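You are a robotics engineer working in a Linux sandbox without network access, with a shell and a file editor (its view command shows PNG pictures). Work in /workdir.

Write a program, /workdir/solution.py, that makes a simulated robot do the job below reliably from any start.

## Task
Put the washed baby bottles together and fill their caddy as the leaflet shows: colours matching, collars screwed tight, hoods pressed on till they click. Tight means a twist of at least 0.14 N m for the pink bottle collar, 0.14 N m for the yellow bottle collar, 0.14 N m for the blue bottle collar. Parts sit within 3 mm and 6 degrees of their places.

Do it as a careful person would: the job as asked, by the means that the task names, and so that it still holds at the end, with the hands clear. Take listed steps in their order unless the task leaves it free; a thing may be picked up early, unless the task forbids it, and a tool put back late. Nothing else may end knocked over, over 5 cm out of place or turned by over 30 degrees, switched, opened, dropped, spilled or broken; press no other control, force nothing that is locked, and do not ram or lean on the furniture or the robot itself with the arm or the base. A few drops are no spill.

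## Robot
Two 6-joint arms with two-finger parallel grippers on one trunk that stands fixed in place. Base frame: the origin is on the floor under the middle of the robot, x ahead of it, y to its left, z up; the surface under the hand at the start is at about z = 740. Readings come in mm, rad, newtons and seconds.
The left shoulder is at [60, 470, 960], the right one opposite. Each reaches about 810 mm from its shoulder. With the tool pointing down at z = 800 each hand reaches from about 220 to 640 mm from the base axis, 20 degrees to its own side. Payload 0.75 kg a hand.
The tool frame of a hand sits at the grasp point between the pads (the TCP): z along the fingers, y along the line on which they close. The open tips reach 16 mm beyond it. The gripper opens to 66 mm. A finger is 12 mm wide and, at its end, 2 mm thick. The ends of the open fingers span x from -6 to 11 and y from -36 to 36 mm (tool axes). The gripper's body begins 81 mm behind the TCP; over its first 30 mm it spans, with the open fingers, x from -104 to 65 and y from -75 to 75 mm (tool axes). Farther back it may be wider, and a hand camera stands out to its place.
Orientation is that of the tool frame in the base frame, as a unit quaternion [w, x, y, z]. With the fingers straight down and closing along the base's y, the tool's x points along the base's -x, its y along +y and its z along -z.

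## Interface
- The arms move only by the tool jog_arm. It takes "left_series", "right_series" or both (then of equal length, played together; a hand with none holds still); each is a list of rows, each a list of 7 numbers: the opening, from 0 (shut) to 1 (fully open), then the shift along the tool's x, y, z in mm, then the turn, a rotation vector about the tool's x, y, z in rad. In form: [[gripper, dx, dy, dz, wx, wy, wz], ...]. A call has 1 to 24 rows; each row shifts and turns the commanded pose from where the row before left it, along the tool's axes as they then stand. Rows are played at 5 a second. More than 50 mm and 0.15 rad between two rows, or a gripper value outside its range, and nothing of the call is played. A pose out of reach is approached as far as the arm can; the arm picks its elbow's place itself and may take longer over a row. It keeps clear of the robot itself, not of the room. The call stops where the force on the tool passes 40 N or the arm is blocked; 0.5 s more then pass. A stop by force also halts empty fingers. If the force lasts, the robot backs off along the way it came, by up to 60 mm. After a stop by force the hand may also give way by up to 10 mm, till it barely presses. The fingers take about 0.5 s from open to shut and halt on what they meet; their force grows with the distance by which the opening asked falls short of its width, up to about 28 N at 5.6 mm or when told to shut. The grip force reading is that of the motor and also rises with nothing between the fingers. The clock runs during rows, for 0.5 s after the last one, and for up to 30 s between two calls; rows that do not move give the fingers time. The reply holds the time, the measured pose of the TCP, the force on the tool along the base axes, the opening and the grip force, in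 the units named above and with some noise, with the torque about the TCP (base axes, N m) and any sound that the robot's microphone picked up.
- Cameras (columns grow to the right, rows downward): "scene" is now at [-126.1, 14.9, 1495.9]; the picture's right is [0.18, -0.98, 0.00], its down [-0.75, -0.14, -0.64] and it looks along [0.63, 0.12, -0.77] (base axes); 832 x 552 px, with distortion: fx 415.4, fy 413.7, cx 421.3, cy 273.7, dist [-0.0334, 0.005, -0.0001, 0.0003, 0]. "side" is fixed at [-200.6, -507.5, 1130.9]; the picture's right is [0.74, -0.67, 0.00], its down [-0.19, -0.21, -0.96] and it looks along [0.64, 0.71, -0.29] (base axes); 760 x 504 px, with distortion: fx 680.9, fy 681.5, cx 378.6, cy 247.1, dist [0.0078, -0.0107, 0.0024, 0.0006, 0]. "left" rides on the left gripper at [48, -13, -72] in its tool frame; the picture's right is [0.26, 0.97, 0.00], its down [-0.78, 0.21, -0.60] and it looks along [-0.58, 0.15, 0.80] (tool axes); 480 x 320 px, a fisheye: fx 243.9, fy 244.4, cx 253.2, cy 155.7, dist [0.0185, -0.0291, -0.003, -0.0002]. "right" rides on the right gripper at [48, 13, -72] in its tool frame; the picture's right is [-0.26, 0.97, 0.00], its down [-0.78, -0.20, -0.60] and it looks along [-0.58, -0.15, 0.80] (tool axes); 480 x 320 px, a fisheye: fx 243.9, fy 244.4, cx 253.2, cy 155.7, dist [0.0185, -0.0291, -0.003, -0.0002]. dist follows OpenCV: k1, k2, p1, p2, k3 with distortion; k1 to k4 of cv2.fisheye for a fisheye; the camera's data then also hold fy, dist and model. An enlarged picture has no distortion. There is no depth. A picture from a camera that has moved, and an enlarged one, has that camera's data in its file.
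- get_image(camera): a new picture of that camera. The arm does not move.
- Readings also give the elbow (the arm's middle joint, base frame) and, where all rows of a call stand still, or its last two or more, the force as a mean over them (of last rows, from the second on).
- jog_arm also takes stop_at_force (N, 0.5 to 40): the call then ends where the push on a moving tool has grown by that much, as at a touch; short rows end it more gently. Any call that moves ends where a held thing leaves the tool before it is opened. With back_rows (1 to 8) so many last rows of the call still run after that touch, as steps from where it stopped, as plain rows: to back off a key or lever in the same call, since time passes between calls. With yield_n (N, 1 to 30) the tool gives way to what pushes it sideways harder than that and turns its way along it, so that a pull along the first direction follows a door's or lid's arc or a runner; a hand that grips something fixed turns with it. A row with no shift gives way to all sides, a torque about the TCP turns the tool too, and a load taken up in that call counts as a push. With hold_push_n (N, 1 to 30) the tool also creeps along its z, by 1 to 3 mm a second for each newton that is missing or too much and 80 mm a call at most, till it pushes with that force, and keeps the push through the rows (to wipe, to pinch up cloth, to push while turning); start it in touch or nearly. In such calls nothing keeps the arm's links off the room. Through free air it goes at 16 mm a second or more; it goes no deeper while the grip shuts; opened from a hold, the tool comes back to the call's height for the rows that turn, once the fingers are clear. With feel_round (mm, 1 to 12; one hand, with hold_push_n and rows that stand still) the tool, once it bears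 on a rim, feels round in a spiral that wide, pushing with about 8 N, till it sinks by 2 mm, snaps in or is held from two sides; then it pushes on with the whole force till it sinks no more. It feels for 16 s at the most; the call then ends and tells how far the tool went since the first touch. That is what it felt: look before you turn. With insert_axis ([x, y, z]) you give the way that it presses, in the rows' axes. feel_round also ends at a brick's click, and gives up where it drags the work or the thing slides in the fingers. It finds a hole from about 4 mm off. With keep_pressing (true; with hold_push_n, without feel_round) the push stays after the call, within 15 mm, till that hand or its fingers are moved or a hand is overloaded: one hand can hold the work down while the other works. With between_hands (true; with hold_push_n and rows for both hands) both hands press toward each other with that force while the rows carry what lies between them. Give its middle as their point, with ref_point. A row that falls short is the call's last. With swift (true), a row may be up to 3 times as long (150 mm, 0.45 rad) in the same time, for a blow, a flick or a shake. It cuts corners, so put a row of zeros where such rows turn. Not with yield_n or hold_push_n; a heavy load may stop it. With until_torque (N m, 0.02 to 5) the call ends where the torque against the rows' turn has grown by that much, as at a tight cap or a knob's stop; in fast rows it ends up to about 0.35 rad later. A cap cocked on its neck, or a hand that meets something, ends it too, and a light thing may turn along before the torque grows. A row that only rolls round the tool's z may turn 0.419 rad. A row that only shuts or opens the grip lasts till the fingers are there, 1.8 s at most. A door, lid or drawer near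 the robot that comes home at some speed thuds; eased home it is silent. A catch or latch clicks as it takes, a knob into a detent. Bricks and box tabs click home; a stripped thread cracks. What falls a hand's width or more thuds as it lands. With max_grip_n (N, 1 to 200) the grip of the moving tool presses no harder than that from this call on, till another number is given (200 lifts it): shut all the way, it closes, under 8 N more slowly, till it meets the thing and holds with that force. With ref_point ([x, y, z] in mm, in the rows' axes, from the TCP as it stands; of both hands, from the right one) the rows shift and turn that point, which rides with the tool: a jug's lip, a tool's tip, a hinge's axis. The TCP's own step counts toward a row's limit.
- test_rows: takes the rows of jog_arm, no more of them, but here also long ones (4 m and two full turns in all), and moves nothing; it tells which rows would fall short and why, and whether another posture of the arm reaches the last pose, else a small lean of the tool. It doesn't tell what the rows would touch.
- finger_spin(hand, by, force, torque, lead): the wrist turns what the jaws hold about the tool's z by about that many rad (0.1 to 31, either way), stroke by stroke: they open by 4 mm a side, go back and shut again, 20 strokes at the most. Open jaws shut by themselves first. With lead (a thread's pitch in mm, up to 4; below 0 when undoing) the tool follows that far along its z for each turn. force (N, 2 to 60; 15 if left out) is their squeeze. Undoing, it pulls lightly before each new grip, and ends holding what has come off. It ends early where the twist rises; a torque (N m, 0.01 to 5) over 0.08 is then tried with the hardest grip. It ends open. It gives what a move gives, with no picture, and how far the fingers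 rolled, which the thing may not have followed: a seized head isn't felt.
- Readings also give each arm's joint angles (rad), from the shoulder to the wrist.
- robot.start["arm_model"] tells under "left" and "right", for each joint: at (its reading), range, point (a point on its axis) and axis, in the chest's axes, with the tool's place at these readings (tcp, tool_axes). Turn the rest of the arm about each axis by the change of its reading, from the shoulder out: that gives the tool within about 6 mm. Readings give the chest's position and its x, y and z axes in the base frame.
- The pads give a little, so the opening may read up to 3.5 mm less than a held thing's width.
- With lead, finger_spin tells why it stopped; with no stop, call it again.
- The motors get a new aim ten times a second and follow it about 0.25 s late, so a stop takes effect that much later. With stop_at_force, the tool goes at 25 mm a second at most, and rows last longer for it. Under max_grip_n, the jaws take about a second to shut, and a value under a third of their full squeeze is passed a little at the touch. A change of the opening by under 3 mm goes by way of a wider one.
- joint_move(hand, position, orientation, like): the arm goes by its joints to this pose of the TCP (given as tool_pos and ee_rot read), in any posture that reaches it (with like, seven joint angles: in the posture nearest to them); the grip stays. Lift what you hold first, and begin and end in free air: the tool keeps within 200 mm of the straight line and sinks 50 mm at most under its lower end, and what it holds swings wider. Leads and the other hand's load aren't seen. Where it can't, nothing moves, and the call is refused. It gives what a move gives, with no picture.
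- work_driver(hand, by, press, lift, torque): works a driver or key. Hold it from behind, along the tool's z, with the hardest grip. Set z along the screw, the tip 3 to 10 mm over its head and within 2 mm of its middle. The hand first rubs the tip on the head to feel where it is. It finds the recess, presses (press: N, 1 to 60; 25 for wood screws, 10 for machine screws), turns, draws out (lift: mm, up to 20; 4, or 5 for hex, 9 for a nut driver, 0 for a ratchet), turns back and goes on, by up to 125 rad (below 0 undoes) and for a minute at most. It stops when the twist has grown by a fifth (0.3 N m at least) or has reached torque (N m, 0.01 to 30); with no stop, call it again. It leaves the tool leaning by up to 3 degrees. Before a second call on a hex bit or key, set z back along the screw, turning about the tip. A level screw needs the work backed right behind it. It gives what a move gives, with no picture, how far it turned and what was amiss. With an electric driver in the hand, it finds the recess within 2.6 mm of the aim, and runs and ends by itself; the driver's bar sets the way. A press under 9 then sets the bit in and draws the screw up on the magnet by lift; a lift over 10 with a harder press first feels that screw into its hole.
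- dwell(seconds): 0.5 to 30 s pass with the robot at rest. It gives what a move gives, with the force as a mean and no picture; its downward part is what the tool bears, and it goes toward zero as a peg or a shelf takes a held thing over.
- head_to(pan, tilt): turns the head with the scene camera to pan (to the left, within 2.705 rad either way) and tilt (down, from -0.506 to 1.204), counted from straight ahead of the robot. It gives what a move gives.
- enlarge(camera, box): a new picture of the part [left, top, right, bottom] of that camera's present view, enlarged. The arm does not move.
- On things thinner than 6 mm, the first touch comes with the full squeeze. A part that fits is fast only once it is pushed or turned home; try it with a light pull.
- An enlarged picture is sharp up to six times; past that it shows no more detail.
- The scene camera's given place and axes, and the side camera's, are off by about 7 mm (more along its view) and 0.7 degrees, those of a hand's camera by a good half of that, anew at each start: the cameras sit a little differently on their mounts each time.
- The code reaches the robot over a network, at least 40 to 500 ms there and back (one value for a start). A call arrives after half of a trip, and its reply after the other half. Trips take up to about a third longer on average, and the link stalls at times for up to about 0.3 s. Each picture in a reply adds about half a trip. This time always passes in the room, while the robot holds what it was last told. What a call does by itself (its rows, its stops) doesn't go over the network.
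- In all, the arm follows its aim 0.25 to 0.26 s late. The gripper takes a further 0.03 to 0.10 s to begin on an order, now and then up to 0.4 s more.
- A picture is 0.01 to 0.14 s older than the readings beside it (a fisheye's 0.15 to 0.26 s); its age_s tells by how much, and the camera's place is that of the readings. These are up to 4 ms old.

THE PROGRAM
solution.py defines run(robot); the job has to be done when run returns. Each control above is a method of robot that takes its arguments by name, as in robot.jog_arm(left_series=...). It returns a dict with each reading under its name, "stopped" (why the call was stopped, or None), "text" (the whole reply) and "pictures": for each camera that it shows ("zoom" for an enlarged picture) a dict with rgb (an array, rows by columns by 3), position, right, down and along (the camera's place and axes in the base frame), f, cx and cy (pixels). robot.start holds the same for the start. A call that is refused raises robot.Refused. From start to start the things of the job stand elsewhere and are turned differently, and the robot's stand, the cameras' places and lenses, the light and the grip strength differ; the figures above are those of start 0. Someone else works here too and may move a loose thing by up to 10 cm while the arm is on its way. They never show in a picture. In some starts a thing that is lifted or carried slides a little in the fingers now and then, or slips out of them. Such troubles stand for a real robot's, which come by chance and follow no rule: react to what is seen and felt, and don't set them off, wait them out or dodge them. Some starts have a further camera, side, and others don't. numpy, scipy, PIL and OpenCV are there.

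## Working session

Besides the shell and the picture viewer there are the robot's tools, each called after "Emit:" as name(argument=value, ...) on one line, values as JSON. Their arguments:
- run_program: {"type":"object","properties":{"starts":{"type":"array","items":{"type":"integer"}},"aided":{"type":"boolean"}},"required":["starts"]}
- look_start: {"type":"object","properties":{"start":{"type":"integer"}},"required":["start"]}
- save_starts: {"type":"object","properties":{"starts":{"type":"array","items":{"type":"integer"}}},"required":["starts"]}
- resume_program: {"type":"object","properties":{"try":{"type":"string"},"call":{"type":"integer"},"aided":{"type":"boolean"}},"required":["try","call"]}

Start 0 reads:
t: 0.0
left_tool_pos: [356.2, 455.2, 1004.5]
left_ee_rot: [-0.006, 0.0, 1.0, 0.0]
left_contact_force: [1.4, 0.3, 0.7]
left_moment: [-0.01, -0.01, 0.04]
left_grip_width: 66.1
left_finger_force: 0.0
left_joint angles: [0.049, -0.178, 0.0, 1.957, 0.0, 1.377, 0.049]
left_elbow: [65.0, 470.0, 1266.0]
right_tool_pos: [287.1, 23.7, 953.7]
right_ee_rot: [-0.003, -0.002, 1.0, -0.008]
right_contact_force: [-0.4, -1.8, -1.1]
right_moment: [0.02, -0.04, 0.01]
right_grip_width: 66.1
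right_finger_force: 0.1
right_joint angles: [1.14, 0.745, 0.0, 0.782, 0.0, 1.634, 1.136]
right_elbow: [163.1, -245.1, 1140.0]
chest position: [-0.0, 0.1, 959.9]
chest axes: [[1.0, 0.0, 0.0], [0.0, 1.0, 0.0], [0.0, 0.0, 1.0]]
head pan, tilt: [0.182, 0.873]
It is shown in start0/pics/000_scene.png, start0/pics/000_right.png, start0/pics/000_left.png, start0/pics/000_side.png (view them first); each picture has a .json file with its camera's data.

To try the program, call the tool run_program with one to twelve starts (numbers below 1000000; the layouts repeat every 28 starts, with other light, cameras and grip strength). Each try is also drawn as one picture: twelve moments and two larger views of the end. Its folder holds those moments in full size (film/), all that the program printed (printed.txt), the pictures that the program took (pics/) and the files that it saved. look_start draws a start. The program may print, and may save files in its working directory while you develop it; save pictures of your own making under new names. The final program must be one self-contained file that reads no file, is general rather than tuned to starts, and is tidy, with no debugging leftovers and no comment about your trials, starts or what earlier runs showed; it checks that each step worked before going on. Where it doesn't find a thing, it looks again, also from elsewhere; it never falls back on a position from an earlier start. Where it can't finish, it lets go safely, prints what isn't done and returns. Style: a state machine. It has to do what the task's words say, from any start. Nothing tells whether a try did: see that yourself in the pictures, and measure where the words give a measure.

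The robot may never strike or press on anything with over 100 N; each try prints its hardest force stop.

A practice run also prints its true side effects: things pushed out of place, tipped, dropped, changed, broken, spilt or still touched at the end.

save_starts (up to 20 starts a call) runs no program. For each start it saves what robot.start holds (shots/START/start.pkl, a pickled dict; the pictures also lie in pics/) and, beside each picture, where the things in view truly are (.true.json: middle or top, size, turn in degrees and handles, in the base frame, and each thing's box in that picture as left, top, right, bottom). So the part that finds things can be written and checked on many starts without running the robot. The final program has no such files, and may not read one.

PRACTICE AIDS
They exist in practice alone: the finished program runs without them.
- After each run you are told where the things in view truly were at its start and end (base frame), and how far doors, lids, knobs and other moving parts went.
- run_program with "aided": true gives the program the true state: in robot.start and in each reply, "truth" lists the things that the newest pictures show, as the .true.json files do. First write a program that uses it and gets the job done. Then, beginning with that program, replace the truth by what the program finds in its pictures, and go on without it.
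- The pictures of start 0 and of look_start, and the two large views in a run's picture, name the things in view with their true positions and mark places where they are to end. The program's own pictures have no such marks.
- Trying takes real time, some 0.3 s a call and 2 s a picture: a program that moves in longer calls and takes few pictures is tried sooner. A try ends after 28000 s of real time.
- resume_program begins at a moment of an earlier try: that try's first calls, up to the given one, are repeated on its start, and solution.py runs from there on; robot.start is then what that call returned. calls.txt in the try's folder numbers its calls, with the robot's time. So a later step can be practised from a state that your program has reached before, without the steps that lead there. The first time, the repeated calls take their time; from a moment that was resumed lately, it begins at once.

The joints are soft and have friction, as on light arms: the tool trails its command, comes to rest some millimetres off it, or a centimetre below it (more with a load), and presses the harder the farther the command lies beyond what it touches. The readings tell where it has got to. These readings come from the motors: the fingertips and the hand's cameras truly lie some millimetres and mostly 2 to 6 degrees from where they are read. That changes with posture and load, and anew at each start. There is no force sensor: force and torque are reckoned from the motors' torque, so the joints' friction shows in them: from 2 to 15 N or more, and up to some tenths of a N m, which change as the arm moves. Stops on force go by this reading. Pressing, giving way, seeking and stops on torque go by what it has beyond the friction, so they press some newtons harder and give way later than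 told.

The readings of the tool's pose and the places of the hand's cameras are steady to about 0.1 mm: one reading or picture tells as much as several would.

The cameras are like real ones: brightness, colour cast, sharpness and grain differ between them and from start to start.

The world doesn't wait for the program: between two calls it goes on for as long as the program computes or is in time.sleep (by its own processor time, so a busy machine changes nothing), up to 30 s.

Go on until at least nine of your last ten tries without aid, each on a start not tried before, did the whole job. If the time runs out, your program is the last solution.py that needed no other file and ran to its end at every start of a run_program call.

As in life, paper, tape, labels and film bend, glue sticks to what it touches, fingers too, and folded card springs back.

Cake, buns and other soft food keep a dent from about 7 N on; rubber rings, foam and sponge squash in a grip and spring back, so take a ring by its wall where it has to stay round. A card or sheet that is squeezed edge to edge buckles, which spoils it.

```bash
cd /workdir; ls -laR . | head -100; nproc; free -g; python3 -c "import sys, numpy, scipy, cv2, PIL; print(sys.version, numpy.__version__, scipy.__version__, cv2.__version__, PIL.__version__)"
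```

```text
.:
total 16
drwxr-xr-x  4 agent agent 4096 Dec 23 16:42 .
drwxr-xr-x 22 root  root  4096 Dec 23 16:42 ..
drwxr-xr-x  2 agent agent 4096 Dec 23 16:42 pics
drwxr-xr-x  3 agent agent 4096 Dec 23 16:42 start0

./pics:
total 8
drwxr-xr-x 2 agent agent 4096 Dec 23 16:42 .
drwxr-xr-x 4 agent agent 4096 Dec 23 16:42 ..

./start0:
total 12
drwxr-xr-x 3 agent agent 4096 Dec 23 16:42 .
drwxr-xr-x 4 agent agent 4096 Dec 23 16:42 ..
drwxr-xr-x 2 agent agent 4096 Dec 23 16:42 pics

./start0/pics:
total 1536
drwxr-xr-x 2 agent agent   4096 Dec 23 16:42 .
drwxr-xr-x 3 agent agent   4096 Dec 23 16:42 ..
-rw-r--r-- 1 agent agent    272 Jan  1  1970 000_left.json
-rw-r--r-- 1 agent agent 227926 Jan  1  1970 000_left.png
-rw-r--r-- 1 agent agent    274 Jan  1  1970 000_right.json
-rw-r--r-- 1 agent agent 252637 Jan  1  1970 000_right.png
-rw-r--r-- 1 agent agent    273 Jan  1  1970 000_scene.json
-rw-r--r-- 1 agent agent 551047 Jan  1  1970 000_scene.png
-rw-r--r-- 1 agent agent    275 Jan  1  1970 000_side.json
-rw-r--r-- 1 agent agent 507929 Jan  1  1970 000_side.png
2
               total        used        free      shared  buff/cache   available
Mem:               3           0           3           0           0           3
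Swap:              0           0           0
3.13.15 (main, Aug  5 2026, 12:25:43) [GCC 15.3.0] 2.3.5 1.16.1 4.12.0 12.3.0
```

View /workdir/start0/pics/000_scene.png

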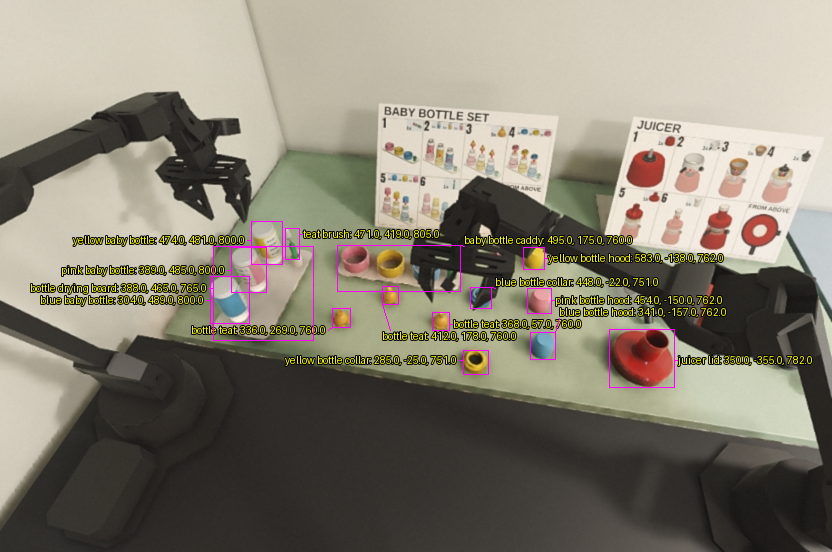

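View /workdir/start0/pics/000_right.png

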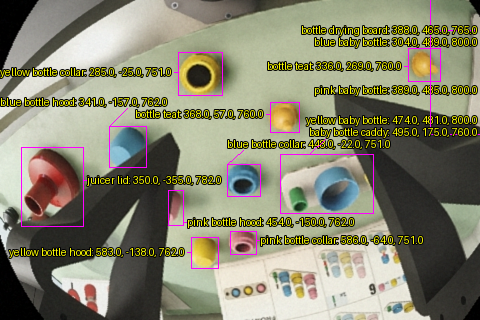

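View /workdir/start0/pics/000_left.png

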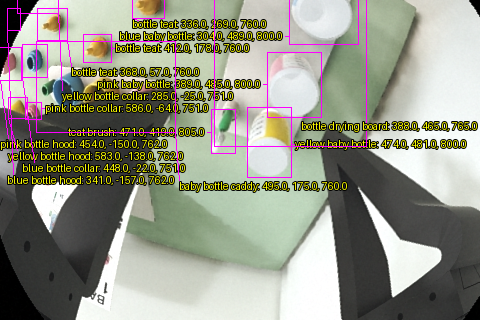

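View /workdir/start0/pics/000_side.png

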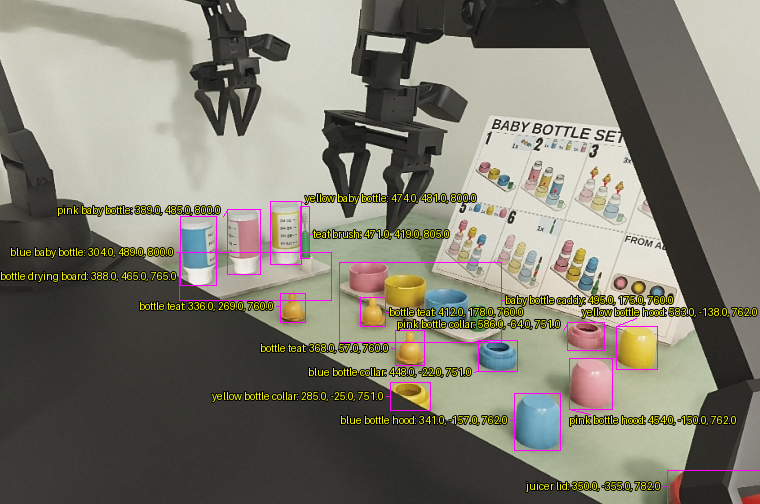

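Emit:
save_starts(starts=[0,1,2,3,4,5,6,7,8,9,10,11,12,13])

```text
shots/0: start.pkl, pics/000_scene.true.json, pics/000_right.true.json, pics/000_left.true.json, pics/000_side.true.json
shots/1: start.pkl, pics/000_scene.true.json, pics/000_right.true.json, pics/000_left.true.json, pics/000_side.true.json
shots/2: start.pkl, pics/000_scene.true.json, pics/000_right.true.json, pics/000_left.true.json, pics/000_side.true.json
shots/3: start.pkl, pics/000_scene.true.json, pics/000_right.true.json, pics/000_left.true.json, pics/000_side.true.json
shots/4: start.pkl, pics/000_scene.true.json, pics/000_right.true.json, pics/000_left.true.json, pics/000_side.true.json
shots/5: start.pkl, pics/000_scene.true.json, pics/000_right.true.json, pics/000_left.true.json, pics/000_side.true.json
shots/6: start.pkl, pics/000_scene.true.json, pics/000_right.true.json, pics/000_left.true.json, pics/000_side.true.json
shots/7: start.pkl, pics/000_scene.true.json, pics/000_right.true.json, pics/000_left.true.json, pics/000_side.true.json
shots/8: start.pkl, pics/000_scene.true.json, pics/000_right.true.json, pics/000_left.true.json, pics/000_side.true.json
shots/9: start.pkl, pics/000_scene.true.json, pics/000_right.true.json, pics/000_left.true.json, pics/000_side.true.json
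shots/10: start.pkl, pics/000_scene.true.json, pics/000_right.true.json, pics/000_left.true.json, pics/000_side.true.json
shots/11: start.pkl, pics/000_scene.true.json, pics/000_right.true.json, pics/000_left.true.json, pics/000_side.true.json
shots/12: start.pkl, pics/000_scene.true.json, pics/000_right.true.json, pics/000_left.true.json, pics/000_side.true.json
shots/13: start.pkl, pics/000_scene.true.json, pics/000_right.true.json, pics/000_left.true.json, pics/000_side.true.json
```

```bash
cd /workdir; cat start0/pics/*.json; ls -R shots | head -40
```

```text
{"position": [308.6, 442.8, 1077.0], "right": [-0.2557, 0.9668, 0.0036], "down": [0.7833, 0.205, 0.5869], "along": [0.5666, 0.1528, -0.8096], "f": 243.9, "cx": 253.2, "cy": 155.7, "fy": 244.4, "dist": [0.0185, -0.0291, -0.003, -0.0002], "model": "fisheye", "age_s": 0.199}{"position": [238.9, 37.0, 1026.1], "right": [0.2529, 0.9674, -0.0177], "down": [0.7812, -0.1934, 0.5935], "along": [0.5707, -0.1639, -0.8046], "f": 243.9, "cx": 253.2, "cy": 155.7, "fy": 244.4, "dist": [0.0185, -0.0291, -0.003, -0.0002], "model": "fisheye", "age_s": 0.209}{"position": [-126.1, 14.9, 1495.9], "right": [0.1809, -0.9835, 0.0], "down": [-0.7532, -0.1386, -0.643], "along": [0.6324, 0.1163, -0.7659], "f": 415.4, "cx": 421.3, "cy": 273.7, "fy": 413.7, "dist": [-0.0334, 0.005, -0.0001, 0.0003, 0], "model": "radial", "age_s": 0.034}{"position": [-200.6, -507.5, 1130.9], "right": [0.7428, -0.6695, 0.0], "down": [-0.1921, -0.2132, -0.9579], "along": [0.6413, 0.7116, -0.287], "f": 680.9, "cx": 378.6, "cy": 247.1, "fy": 681.5, "dist": [0.0078, -0.0107, 0.0024, 0.0006, 0], "model": "radial", "age_s": 0.039}shots:
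0
1
10
11
12
13
2
3
4
5
6
7
8
9

shots/0:
pics
start.pkl

shots/0/pics:
000_left.json
000_left.png
000_left.true.json
000_right.json
000_right.png
000_right.true.json
000_scene.json
000_scene.png
000_scene.true.json
000_side.json
000_side.png
000_side.true.json

shots/1:
pics
start.pkl

shots/1/pics:
000_left.json
```

```bash
cd /workdir; cat shots/0/pics/000_scene.true.json; echo; python3 -c "
import pickle
s=pickle.load(open('shots/0/start.pkl','rb'))
for k,v in s.items():
    if k=='pictures':
        for c,p in v.items():
            print(c,{a:(b if a!='rgb' else b.shape) for a,b in p.items()})
    else: print(k,repr(v))
"
```

```text
{"time_s": 0.0, "things": [{"name": "pink baby bottle", "centre": [389.0, 485.0, 800.0], "size": [52.0, 52.0, 105.0], "yaw": 87.0, "tilt": 180, "foot_top_z": [748.0, 853.0], "box": [231, 247, 266, 292]}, {"name": "bottle teat", "centre": [336.0, 269.0, 760.0], "size": [37.0, 37.0, 39.0], "yaw": 117.0, "tilt": 0, "foot_top_z": [740.0, 779.0], "box": [332, 308, 350, 327]}, {"name": "yellow baby bottle", "centre": [474.0, 481.0, 800.0], "size": [52.0, 52.0, 105.0], "yaw": 157.0, "tilt": 180, "foot_top_z": [748.0, 853.0], "box": [251, 221, 282, 264]}, {"name": "bottle teat", "centre": [412.0, 178.0, 760.0], "size": [37.0, 37.0, 39.0], "yaw": 99.0, "tilt": 0, "foot_top_z": [740.0, 779.0], "box": [382, 286, 398, 304]}, {"name": "blue baby bottle", "centre": [304.0, 489.0, 800.0], "size": [52.0, 52.0, 105.0], "yaw": -133.0, "tilt": 180, "foot_top_z": [748.0, 853.0], "box": [210, 276, 249, 323]}, {"name": "bottle teat", "centre": [368.0, 57.0, 760.0], "size": [37.0, 37.0, 39.0], "yaw": 98.0, "tilt": 0, "foot_top_z": [740.0, 779.0], "box": [432, 312, 449, 330]}, {"name": "teat brush", "centre": [471.0, 419.0, 805.0], "size": [14.0, 14.0, 114.0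], "yaw": 87.0, "tilt": 0, "foot_top_z": [748.0, 862.0], "box": [285, 228, 299, 259]}, {"name": "pink bottle collar", "centre": [586.0, -64.0, 751.0], "size": [48.0, 48.0, 22.0], "yaw": 81.0, "tilt": 0, "foot_top_z": [740.0, 761.0]}, {"name": "pink bottle hood", "centre": [454.0, -150.0, 762.0], "size": [45.0, 45.0, 44.0], "yaw": 73.0, "tilt": 0, "foot_top_z": [740.0, 784.0], "box": [527, 288, 551, 313]}, {"name": "yellow bottle collar", "centre": [285.0, -25.0, 751.0], "size": [48.0, 48.0, 22.0], "yaw": 72.0, "tilt": 0, "foot_top_z": [740.0, 761.0], "box": [463, 350, 488, 374]}, {"name": "yellow bottle hood", "centre": [583.0, -138.0, 762.0], "size": [45.0, 45.0, 44.0], "yaw": 94.0, "tilt": 0, "foot_top_z": [740.0, 784.0], "box": [523, 247, 544, 269]}, {"name": "blue bottle collar", "centre": [448.0, -22.0, 751.0], "size": [48.0, 48.0, 22.0], "yaw": 79.0, "tilt": 0, "foot_top_z": [740.0, 761.0], "box": [470, 287, 491, 308]}, {"name": "blue bottle hood", "centre": [341.0, -157.0, 762.0], "size": [45.0, 45.0, 44.0], "yaw": 74.0, "tilt": 0, "foot_top_z": [740.0, 784.0], "box": [530, 332, 555, 359]}, {"name": "bottle drying board", "centre": [388.0, 465.0, 765.0], "size": [130.0, 260.0, 50.0], "yaw": -93.0, "tilt": 0, "foot_top_z": [740.0, 790.0], "box": [213, 246, 313, 340]}, {"name": "baby bottle caddy", "centre": [495.0, 175.0, 760.0], "size": [290.0, 80.0, 40.0], "yaw": -90.0, "tilt": 0, "foot_top_z": [740.0, 780.0], "box": [337, 245, 460, 291]}, {"name": "juicer lid", "centre": [350.0, -355.0, 782.0], "size": [116.0, 116.0, 85.0], "yaw": 90.0, "tilt": 0, "foot_top_z": [740.0, 825.0], "box": [609, 329, 674, 387]}]}
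stopped None
text 't: 0.0\nleft_tool_pos: [356.2, 455.2, 1004.5]\nleft_ee_rot: [-0.006, 0.0, 1.0, 0.0]\nleft_contact_force: [1.4, 0.3, 0.7]\nleft_moment: [-0.01, -0.01, 0.04]\nleft_grip_width: 66.1\nleft_finger_force: 0.0\nleft_joint angles: [0.049, -0.178, 0.0, 1.957, 0.0, 1.377, 0.049]\nleft_elbow: [65.0, 470.0, 1266.0]\nright_tool_pos: [287.1, 23.7, 953.7]\nright_ee_rot: [-0.003, -0.002, 1.0, -0.008]\nright_contact_force: [-0.4, -1.8, -1.1]\nright_moment: [0.02, -0.04, 0.01]\nright_grip_width: 66.1\nright_finger_force: 0.1\nright_joint angles: [1.14, 0.745, 0.0, 0.782, 0.0, 1.634, 1.136]\nright_elbow: [163.1, -245.1, 1140.0]\nchest position: [-0.0, 0.1, 959.9]\nchest axes: [[1.0, 0.0, 0.0], [0.0, 1.0, 0.0], [0.0, 0.0, 1.0]]\nhead pan, tilt: [0.182, 0.873]'
t 0.0
left_tool_pos [356.2, 455.2, 1004.5]
left_ee_rot [-0.006, 0.0, 1.0, 0.0]
left_contact_force [1.4, 0.3, 0.7]
left_moment [-0.01, -0.01, 0.04]
left_grip_width 66.1
left_finger_force 0.0
left_joint angles [0.049, -0.178, 0.0, 1.957, 0.0, 1.377, 0.049]
left_elbow [65.0, 470.0, 1266.0]
right_tool_pos [287.1, 23.7, 953.7]
right_ee_rot [-0.003, -0.002, 1.0, -0.008]
right_contact_force [-0.4, -1.8, -1.1]
right_moment [0.02, -0.04, 0.01]
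right_grip_width 66.1
right_finger_force 0.1
right_joint angles [1.14, 0.745, 0.0, 0.782, 0.0, 1.634, 1.136]
right_elbow [163.1, -245.1, 1140.0]
chest position [-0.0, 0.1, 959.9]
chest axes [[1.0, 0.0, 0.0], [0.0, 1.0, 0.0], [0.0, 0.0, 1.0]]
head pan, tilt [0.182, 0.873]
scene {'position': array([-126.1,   14.9, 1495.9]), 'right': array([ 0.1809, -0.9835,  0.    ]), 'down': array([-0.7532, -0.1386, -0.643 ]), 'along': array([ 0.6324,  0.1163, -0.7659]), 'f': 415.4, 'cx': 421.3, 'cy': 273.7, 'fy': 413.7, 'dist': array([-0.0334,  0.005 , -0.0001,  0.0003,  0.    ]), 'model': 'radial', 'age_s': 0.034, 'rgb': (552, 832, 3)}
right {'position': array([ 238.9,   37. , 1026.1]), 'right': array([ 0.2529,  0.9674, -0.0177]), 'down': array([ 0.7812, -0.1934,  0.5935]), 'along': array([ 0.5707, -0.1639, -0.8046]), 'f': 243.9, 'cx': 253.2, 'cy': 155.7, 'fy': 244.4, 'dist': array([ 0.0185, -0.0291, -0.003 , -0.0002]), 'model': 'fisheye', 'age_s': 0.209, 'rgb': (320, 480, 3)}
left {'position': array([ 308.6,  442.8, 1077. ]), 'right': array([-0.2557,  0.9668,  0.0036]), 'down': array([0.7833, 0.205 , 0.5869]), 'along': array([ 0.5666,  0.1528, -0.8096]), 'f': 243.9, 'cx': 253.2, 'cy': 155.7, 'fy': 244.4, 'dist': array([ 0.0185, -0.0291, -0.003 , -0.0002]), 'model': 'fisheye', 'age_s': 0.199, 'rgb': (320, 480, 3)}
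side {'position': array([-200.6, -507.5, 1130.9]), 'right': array([ 0.7428, -0.6695,  0.    ]), 'down': array([-0.1921, -0.2132, -0.9579]), 'along': array([ 0.6413,  0.7116, -0.287 ]), 'f': 680.9, 'cx': 378.6, 'cy': 247.1, 'fy': 681.5, 'dist': array([ 0.0078, -0.0107,  0.0024,  0.0006,  0.    ]), 'model': 'radial', 'age_s': 0.039, 'rgb': (504, 760, 3)}
arm_model {'left': {'at': [0.04957, -0.17855, 0.0, 1.95651, 0.00052, 1.37619, 0.04904], 'range': [[-3.05433, 3.05433], [-1.81514, 1.22173], [0.0, 0.0], [0.03491, 3.10669], [-3.05433, 3.05433], [-1.8326, 2.19911], [-3.05433, 3.05433]], 'point': [[60.0, 470.0, -48.1], [60.0, 470.0, 0.0], [60.0, 470.0, 0.0], [65.3, 469.7, 305.8], [260.8, 460.0, 264.7], [358.6, 455.2, 244.1], [357.2, 455.2, 139.4]], 'axis': [[0.0, 0.0, -1.0], [0.0496, 0.9988, 0.0], [0.0, 0.0, 0.0], [0.0496, 0.9988, 0.0], [-0.9774, 0.0485, 0.2057], [0.0495, 0.9988, -0.0006], [0.0127, 0.0, 0.9999]], 'slides': [False, False, False, False, False, False, False], 'tcp': [356.1, 455.2, 44.4], 'tool_axes': [[-0.9999, -0.0004, 0.0119], [-0.0004, 1.0, 0.0001], [-0.0119, 0.0, -0.9999]]}, 'right': {'at': [1.13987, 0.74543, 0.0, 0.78173, 0.00052, 1.63276, 1.13551], 'range': [[-3.05433, 3.05433], [-1.81514, 1.22173], [0.0, 0.0], [0.03491, 3.10669], [-3.05433, 3.05433], [-1.8326, 2.19911], [-3.05433, 3.05433]], 'point': [[60.0, -470.0, -48.0], [60.0, -470.0, 0.0], [60.0, -470.0, 0.0], [163.3, -245.4, 180.1], [246.7, -63.8, 188.8], [288.5, 27.0, 193.2], [287.6, 25.2, 88.4]], 'axis': [[0.0, 0.0, 1.0], [-0.9086, 0.4177, 0.0], [0.0, 0.0, 0.0], [-0.9086, 0.4177, 0.0], [0.4173, 0.9077, 0.0437], [-0.9086, 0.4177, 0.0005], [-0.0081, -0.0164, -0.9998]], 'slides': [False, False, False, False, False, False, False], 'tcp': [286.9, 23.7, -6.5], 'tool_axes': [[-1.0, -0.0036, 0.0074], [-0.0037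, 0.9999, -0.0164], [-0.0073, -0.0164, -0.9998]]}}
```

Emit:
save_starts(starts=[14,15,16,17,18,19,20,21,22,23,24,25,26,27])

```text
shots/14: start.pkl, pics/000_scene.true.json, pics/000_right.true.json, pics/000_left.true.json, pics/000_side.true.json
shots/15: start.pkl, pics/000_scene.true.json, pics/000_right.true.json, pics/000_left.true.json, pics/000_side.true.json
shots/16: start.pkl, pics/000_scene.true.json, pics/000_right.true.json, pics/000_left.true.json, pics/000_side.true.json
shots/17: start.pkl, pics/000_scene.true.json, pics/000_right.true.json, pics/000_left.true.json, pics/000_side.true.json
shots/18: start.pkl, pics/000_scene.true.json, pics/000_right.true.json, pics/000_left.true.json, pics/000_side.true.json
shots/19: start.pkl, pics/000_scene.true.json, pics/000_right.true.json, pics/000_left.true.json, pics/000_side.true.json
shots/20: start.pkl, pics/000_scene.true.json, pics/000_right.true.json, pics/000_left.true.json, pics/000_side.true.json
shots/21: start.pkl, pics/000_scene.true.json, pics/000_right.true.json, pics/000_left.true.json, pics/000_side.true.json
shots/22: start.pkl, pics/000_scene.true.json, pics/000_right.true.json, pics/000_left.true.json, pics/000_side.true.json
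shots/23: start.pkl, pics/000_scene.true.json, pics/000_right.true.json, pics/000_left.true.json, pics/000_side.true.json
shots/24: start.pkl, pics/000_scene.true.json, pics/000_right.true.json, pics/000_left.true.json, pics/000_side.true.json
shots/25: start.pkl, pics/000_scene.true.json, pics/000_right.true.json, pics/000_left.true.json, pics/000_side.true.json
shots/26: start.pkl, pics/000_scene.true.json, pics/000_right.true.json, pics/000_left.true.json, pics/000_side.true.json
shots/27: start.pkl, pics/000_scene.true.json, pics/000_right.true.json, pics/000_left.true.json, pics/000_side.true.json
```

```bash
cd /workdir; mkdir -p tmp; cat > tmp/mont.py <<'E'
import pickle, numpy as np, cv2
from PIL import Image
for k in range(0,28,7*2):
    pass
ims=[]
for i in range(28):
    s=pickle.load(open(f'shots/{i}/start.pkl','rb'))
    im=s['pictures']['scene']['rgb'].copy()
    cv2.putText(im,str(i),(10,40),0,1.3,(255,0,0),3)
    ims.append(im[60:480])
    cv2.putText(ims[-1],str(i),(10,40),0,1.3,(255,0,0),3)
for j in range(0,28,6):
    g=ims[j:j+6]
    while len(g)<6: g.append(np.zeros_like(ims[0]))
    Image.fromarray(np.vstack([np.hstack(g[a:a+2]) for a in (0,2,4)])).save(f'tmp/m{j//6}.png')
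E
python3 tmp/mont.py
```

```text
(no output)
```

View /workdir/tmp/m0.png

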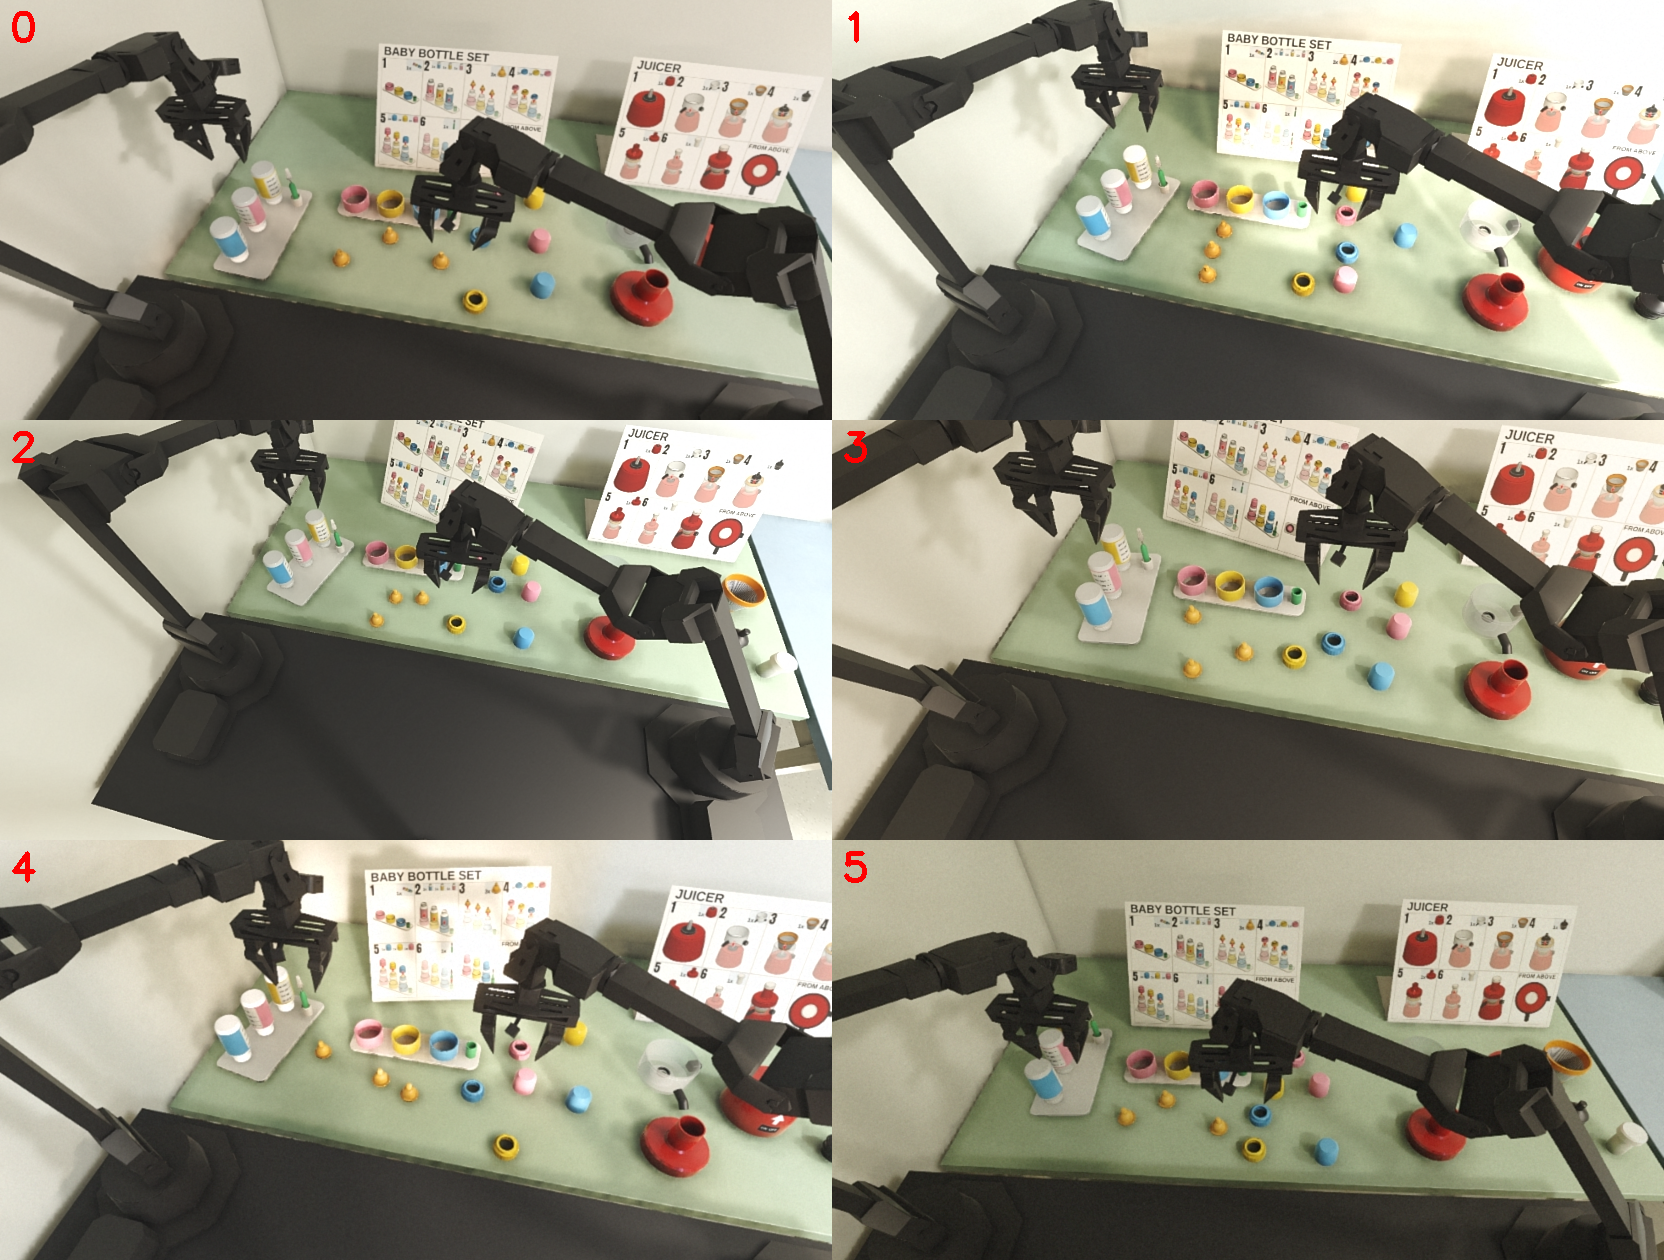

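View /workdir/tmp/m1.png

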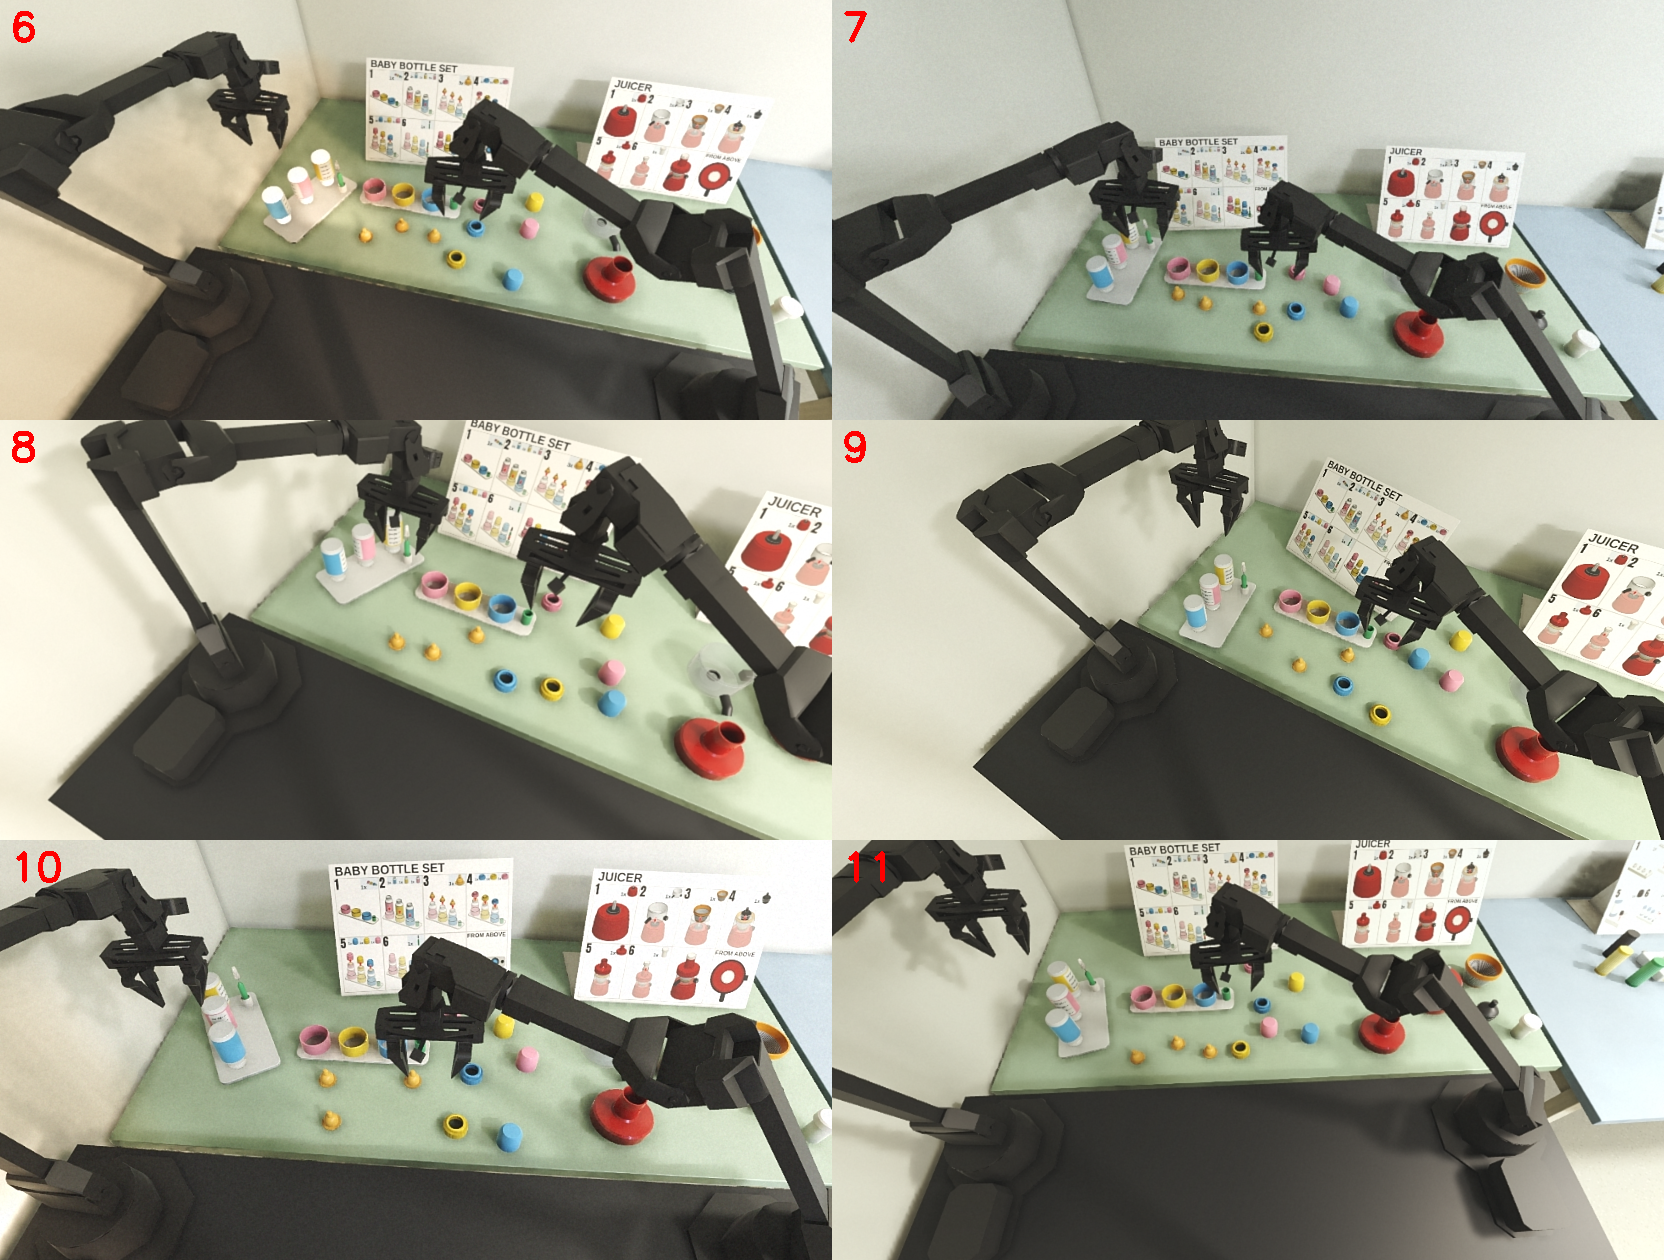

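```bash
cd /workdir; cat > tmp/tab.py <<'E'
import json,glob,pickle,numpy as np
from collections import defaultdict
R=defaultdict(list)
for i in range(28):
    T={}
    for f in glob.glob(f'shots/{i}/pics/*.true.json'):
        for t in json.load(open(f))['things']:
            T[(t['name'],tuple(t['centre']))]=t
    s=pickle.load(open(f'shots/{i}/start.pkl','rb'))
    def g(n): return [ (int(t['centre'][0]),int(t['centre'][1]),int(t['yaw'])) for k,t in T.items() if k[0]==n]
    print(i,'board',g('bottle drying board'),'caddy',g('baby bottle caddy'),'brush',g('teat brush'),'L',s['left_tool_pos'],'R',s['right_tool_pos'],s['head pan, tilt'],s['chest position'], list(s['pictures']))
    for k,t in T.items(): R[k[0]].append(t['centre']+[t['yaw'],t['tilt']]+t['foot_top_z']+t['size'])
np.set_printoptions(suppress=True,linewidth=200)
for n,v in R.items():
    v=np.array(v); print(n,len(v),v.min(0),v.max(0))
E
python3 tmp/tab.py
cat > solution.py <<'E'
import numpy as np
def run(robot):
    r = robot.jog_arm(right_series=[[1,0,-40,-5,0,0,0]]*10)
    print(r['text'])
    print(r.keys(), r['pictures'].keys())
    r = robot.head_to(pan=0.2,tilt=0.7)
    print(r['text'], r['pictures'].keys())
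    r = robot.enlarge(camera='scene', box=[365,150,565,320])
    print(r['text'], {k:v for k,v in r['pictures']['zoom'].items() if k!='rgb'}, r['pictures']['zoom']['rgb'].shape)
    for b in ([370,160,470,240],[460,160,560,240],[370,230,470,310],[460,230,560,310]):
        r = robot.enlarge(camera='scene', box=b)
    r = robot.get_image(camera='left')
    print(r['text'])
    r = robot.test_rows(left_series=[[1,0,0,300,0,0,0],[1,0,0,0,0,1.5,0]])
    print(r)
E
```

```text
0 board [(388, 465, -93)] caddy [(495, 175, -90)] brush [(471, 419, 87)] L [356.2, 455.2, 1004.5] R [287.1, 23.7, 953.7] [0.182, 0.873] [-0.0, 0.1, 959.9] ['scene', 'right', 'left', 'side']
1 board [(423, 442, -100)] caddy [(495, 175, -90)] brush [(499, 385, 80)] L [435.3, 384.5, 1008.2] R [350.7, -24.6, 953.9] [0.227, 0.888] [0.1, 0.0, 960.2] ['scene', 'right', 'left', 'side']
2 board [(429, 459, -107)] caddy [(495, 175, -90)] brush [(499, 394, 73)] L [429.0, 408.8, 982.6] R [285.6, 35.0, 953.0] [0.209, 1.058] [0.1, -0.1, 959.9] ['scene', 'right', 'left', 'side']
3 board [(441, 428, -83)] caddy [(495, 175, -90)] brush [(530, 397, 97)] L [302.3, 368.2, 1062.9] R [352.5, -18.0, 991.3] [0.194, 0.942] [0.0, 0.2, 959.9] ['scene', 'right', 'left', 'side']
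4 board [(468, 506, -101)] caddy [(495, 175, -90)] brush [(544, 449, 79)] L [350.7, 326.2, 1037.6] R [351.0, -23.9, 953.8] [0.209, 0.867] [-0.1, 0.1, 959.9] ['scene', 'right', 'left', 'side']
5 board [(490, 442, -86)] caddy [(495, 175, -90)] brush [(577, 406, 94)] L [334.7, 346.7, 979.5] R [285.7, 30.0, 953.0] [0.037, 0.836] [0.0, -0.0, 959.9] ['scene', 'right', 'left', 'side']
6 board [(424, 447, -112)] caddy [(495, 175, -90)] brush [(488, 376, 68)] L [362.3, 458.2, 1022.6] R [287.6, 20.1, 994.3] [0.215, 0.901] [0.1, -0.3, 960.1] ['scene', 'right', 'left', 'side']
7 board [(505, 443, -94)] caddy [(495, 175, -90)] brush [(587, 394, 86)] L [325.4, 263.0, 1072.6] R [351.7, 1.5, 953.5] [0.099, 0.696] [0.1, 0.0, 959.9] ['scene', 'right', 'left', 'side']
8 board [(497, 459, -116)] caddy [(495, 175, -90)] brush [(555, 384, 64)] L [362.0, 294.5, 999.4] R [289.0, 3.6, 1042.5] [0.452, 0.942] [-0.0, 0.1, 960.0] ['scene', 'right', 'left', 'side']
9 board [(389, 454, -84)] caddy [(495, 175, -90)] brush [(478, 421, 96)] L [341.2, 404.0, 1080.6] R [352.2, 15.2, 953.1] [0.518, 0.934] [0.1, 0.0, 959.9] ['scene', 'right', 'left', 'side']
10 board [(517, 466, -59)] caddy [(495, 175, -90)] brush [(611, 474, 121)] L [381.7, 446.5, 988.8] R [286.8, 27.1, 953.3] [0.063, 0.88] [-0.1, -0.0, 959.9] ['scene', 'right', 'left', 'side']
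11 board [(458, 450, -76)] caddy [(495, 175, -90)] brush [(551, 430, 104)] L [387.5, 450.5, 1046.9] R [351.6, 13.9, 953.0] [-0.047, 1.019] [0.1, 0.1, 960.1] ['scene', 'right', 'left', 'side']
12 board [(521, 483, -121)] caddy [(495, 175, -90)] brush [(572, 403, 59)] L [412.9, 357.3, 1010.4] R [351.6, -26.3, 1007.7] [0.255, 0.81] [0.0, -0.0, 960.2] ['scene', 'right', 'left', 'side']
13 board [(446, 454, -101)] caddy [(495, 175, -90)] brush [(521, 397, 79)] L [292.2, 356.1, 1060.2] R [286.3, 21.3, 953.2] [0.426, 0.853] [0.2, -0.2, 960.0] ['scene', 'right', 'left', 'side']
14 board [(433, 478, -116)] caddy [(495, 175, -90)] brush [(491, 403, 64)] L [380.7, 405.6, 1022.4] R [351.9, 5.7, 953.4] [0.19, 1.019] [-0.0, -0.1, 960.0] ['scene', 'right', 'left', 'side']
15 board [(504, 453, -102)] caddy [(495, 175, -90)] brush [(578, 394, 78)] L [335.8, 309.6, 1020.6] R [286.7, -31.3, 1060.3] [0.234, 1.016] [0.1, 0.2, 959.9] ['scene', 'right', 'left', 'side']
16 board [(465, 449, -101)] caddy [(495, 175, -90)] brush [(541, 392, 79)] L [361.8, 341.8, 1071.3] R [350.8, -23.6, 979.0] [0.241, 0.874] [0.0, -0.0, 960.1] ['scene', 'right', 'left', 'side']
17 board [(439, 430, -79)] caddy [(495, 175, -90)] brush [(530, 405, 101)] L [393.7, 403.6, 1021.5] R [350.2, -35.1, 953.9] [0.14, 1.004] [0.0, 0.1, 960.1] ['scene', 'right', 'left', 'side']
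18 board [(400, 477, -112)] caddy [(495, 175, -90)] brush [(463, 407, 68)] L [360.0, 402.8, 1006.1] R [284.6, 42.1, 953.3] [0.368, 1.019] [-0.1, -0.0, 960.1] ['scene', 'right', 'left', 'side']
19 board [(507, 412, -88)] caddy [(495, 175, -90)] brush [(594, 373, 92)] L [400.7, 431.9, 994.9] R [352.2, -1.5, 953.8] [0.086, 0.864] [-0.1, -0.2, 960.1] ['scene', 'right', 'left', 'side']
20 board [(412, 461, -61)] caddy [(495, 175, -90)] brush [(507, 465, 119)] L [348.2, 357.2, 1083.8] R [351.8, 18.4, 953.1] [0.335, 0.883] [0.1, 0.0, 960.2] ['scene', 'right', 'left', 'side']
21 board [(517, 490, -116)] caddy [(495, 175, -90)] brush [(575, 415, 64)] L [400.4, 418.5, 1080.4] R [352.2, -1.6, 976.5] [0.464, 0.949] [0.1, -0.1, 959.9] ['scene', 'right', 'left', 'side']
22 board [(444, 459, -84)] caddy [(495, 175, -90)] brush [(533, 426, 96)] L [345.3, 301.5, 1053.6] R [287.0, 25.9, 992.9] [0.218, 0.894] [-0.0, 0.1, 960.0] ['scene', 'right', 'left', 'side']
23 board [(445, 461, -80)] caddy [(495, 175, -90)] brush [(536, 434, 100)] L [287.6, 387.6, 1039.6] R [352.3, 12.2, 953.0] [0.073, 1.042] [-0.1, 0.1, 959.8] ['scene', 'right', 'left', 'side']
24 board [(424, 468, -78)] caddy [(495, 175, -90)] brush [(516, 445, 102)] L [421.9, 413.1, 1035.7] R [352.4, -11.4, 953.7] [0.389, 1.014] [-0.0, -0.1, 960.1] ['scene', 'right', 'left', 'side']
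25 board [(467, 430, -101)] caddy [(495, 175, -90)] brush [(542, 373, 79)] L [330.2, 303.9, 1036.4] R [352.4, -7.3, 990.8] [0.353, 0.836] [-0.1, -0.1, 959.9] ['scene', 'right', 'left', 'side']
26 board [] caddy [] brush [(493, 462, 107)] L [285.1, 339.8, 1080.7] R [402.2, -583.7, 942.1] [0.281, 0.836] [0.0, -0.1, 959.9] ['scene', 'right', 'left', 'side']
27 board [(440, 469, -80)] caddy [(495, 175, -90)] brush [(531, 442, 100)] L [333.1, 397.9, 1010.5] R [351.3, -18.0, 953.5] [0.087, 0.962] [0.2, 0.0, 960.0] ['scene', 'right', 'left', 'side']
pink baby bottle 28 [387. 432. 800.  59. 180. 748. 853.  52.  52. 105.] [531. 526. 800. 121. 180. 748. 853.  52.  52. 105.]
bottle teat 84 [280.  40. 760.  60.   0. 740. 779.  37.  37.  39.] [438. 371. 760. 124.   0. 740. 779.  37.  37.  39.]
yellow baby bottle 28 [ 471.  434.  800. -171.  180.  748.  853.   52.   52.  105.] [604. 527. 800. 177. 180. 748. 853.  52.  52. 105.]
blue baby bottle 28 [ 302.  428.  800. -161.  180.  748.  853.   52.   52.  105.] [459. 545. 800. -99. 180. 748. 853.  52.  52. 105.]
teat brush 28 [463. 373. 805.  59.   0. 748. 862.  14.  14. 114.] [611. 474. 805. 121.   0. 748. 862.  14.  14. 114.]
pink bottle collar 28 [511. -71. 751.  53.   0. 740. 761.  48.  48.  22.] [645.  65. 751. 123.   0. 740. 761.  48.  48.  22.]
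pink bottle hood 28 [ 335. -181.  762.   52.    0.  740.  784.   45.   45.   44.] [528. -38. 762. 118.   0. 740. 784.  45.  45.  44.]
yellow bottle collar 28 [285. -60. 751.  67.   0. 740. 761.  48.  48.  22.] [372.  50. 751. 127.   0. 740. 761.  48.  48.  22.]
yellow bottle hood 28 [ 449. -183.  762.   56.    0.  740.  784.   45.   45.   44.] [680. -13. 762. 119.   0. 740. 784.  45.  45.  44.]
blue bottle collar 28 [319. -66. 751.  55.   0. 740. 761.  48.  48.  22.] [512.  52. 751. 123.   0. 740. 761.  48.  48.  22.]
blue bottle hood 28 [ 286. -205.  762.   58.    0.  740.  784.   45.   45.   44.] [481. -74. 762. 124.   0. 740. 784.  45.  45.  44.]
bottle drying board 27 [ 388.  412.  765. -121.    0.  740.  790.  130.  260.   50.] [521. 506. 765. -59.   0. 740. 790. 130. 260.  50.]
baby bottle caddy 27 [495. 175. 760. -90.   0. 740. 780. 290.  80.  40.] [495. 175. 760. -90.   0. 740. 780. 290.  80.  40.]
juicer lid 24 [ 350. -355.  782.   90.    0.  740.  825.  116.  116.   85.] [ 350. -355.  782.   90.    0.  740.  825.  116.  116.   85.]
baby bottle leaflet 2 [ 701.   49.  873.  -86.    0.  740. 1005.  420.  193.  265.] [ 736.  268.  873.  -86.    0.  740. 1005.  420.  193.  265.]
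juicer motor 1 [ 470. -525.  802.  -90.    0.  740.  865.  126.  126.  125.] [ 470. -525.  802.  -90.    0.  740.  865.  126.  126.  125.]
juicer auger 1 [ 400. -655.  773.  107.    0.  740.  806.   58.   58.   66.] [ 400. -655.  773.  107.    0.  740.  806.   58.   58.   66.]
juicer pusher 1 [ 335. -725.  773.   90.    0.  740.  806.   48.   48.   66.] [ 335. -725.  773.   90.    0.  740.  806.   48.   48.   66.]
```

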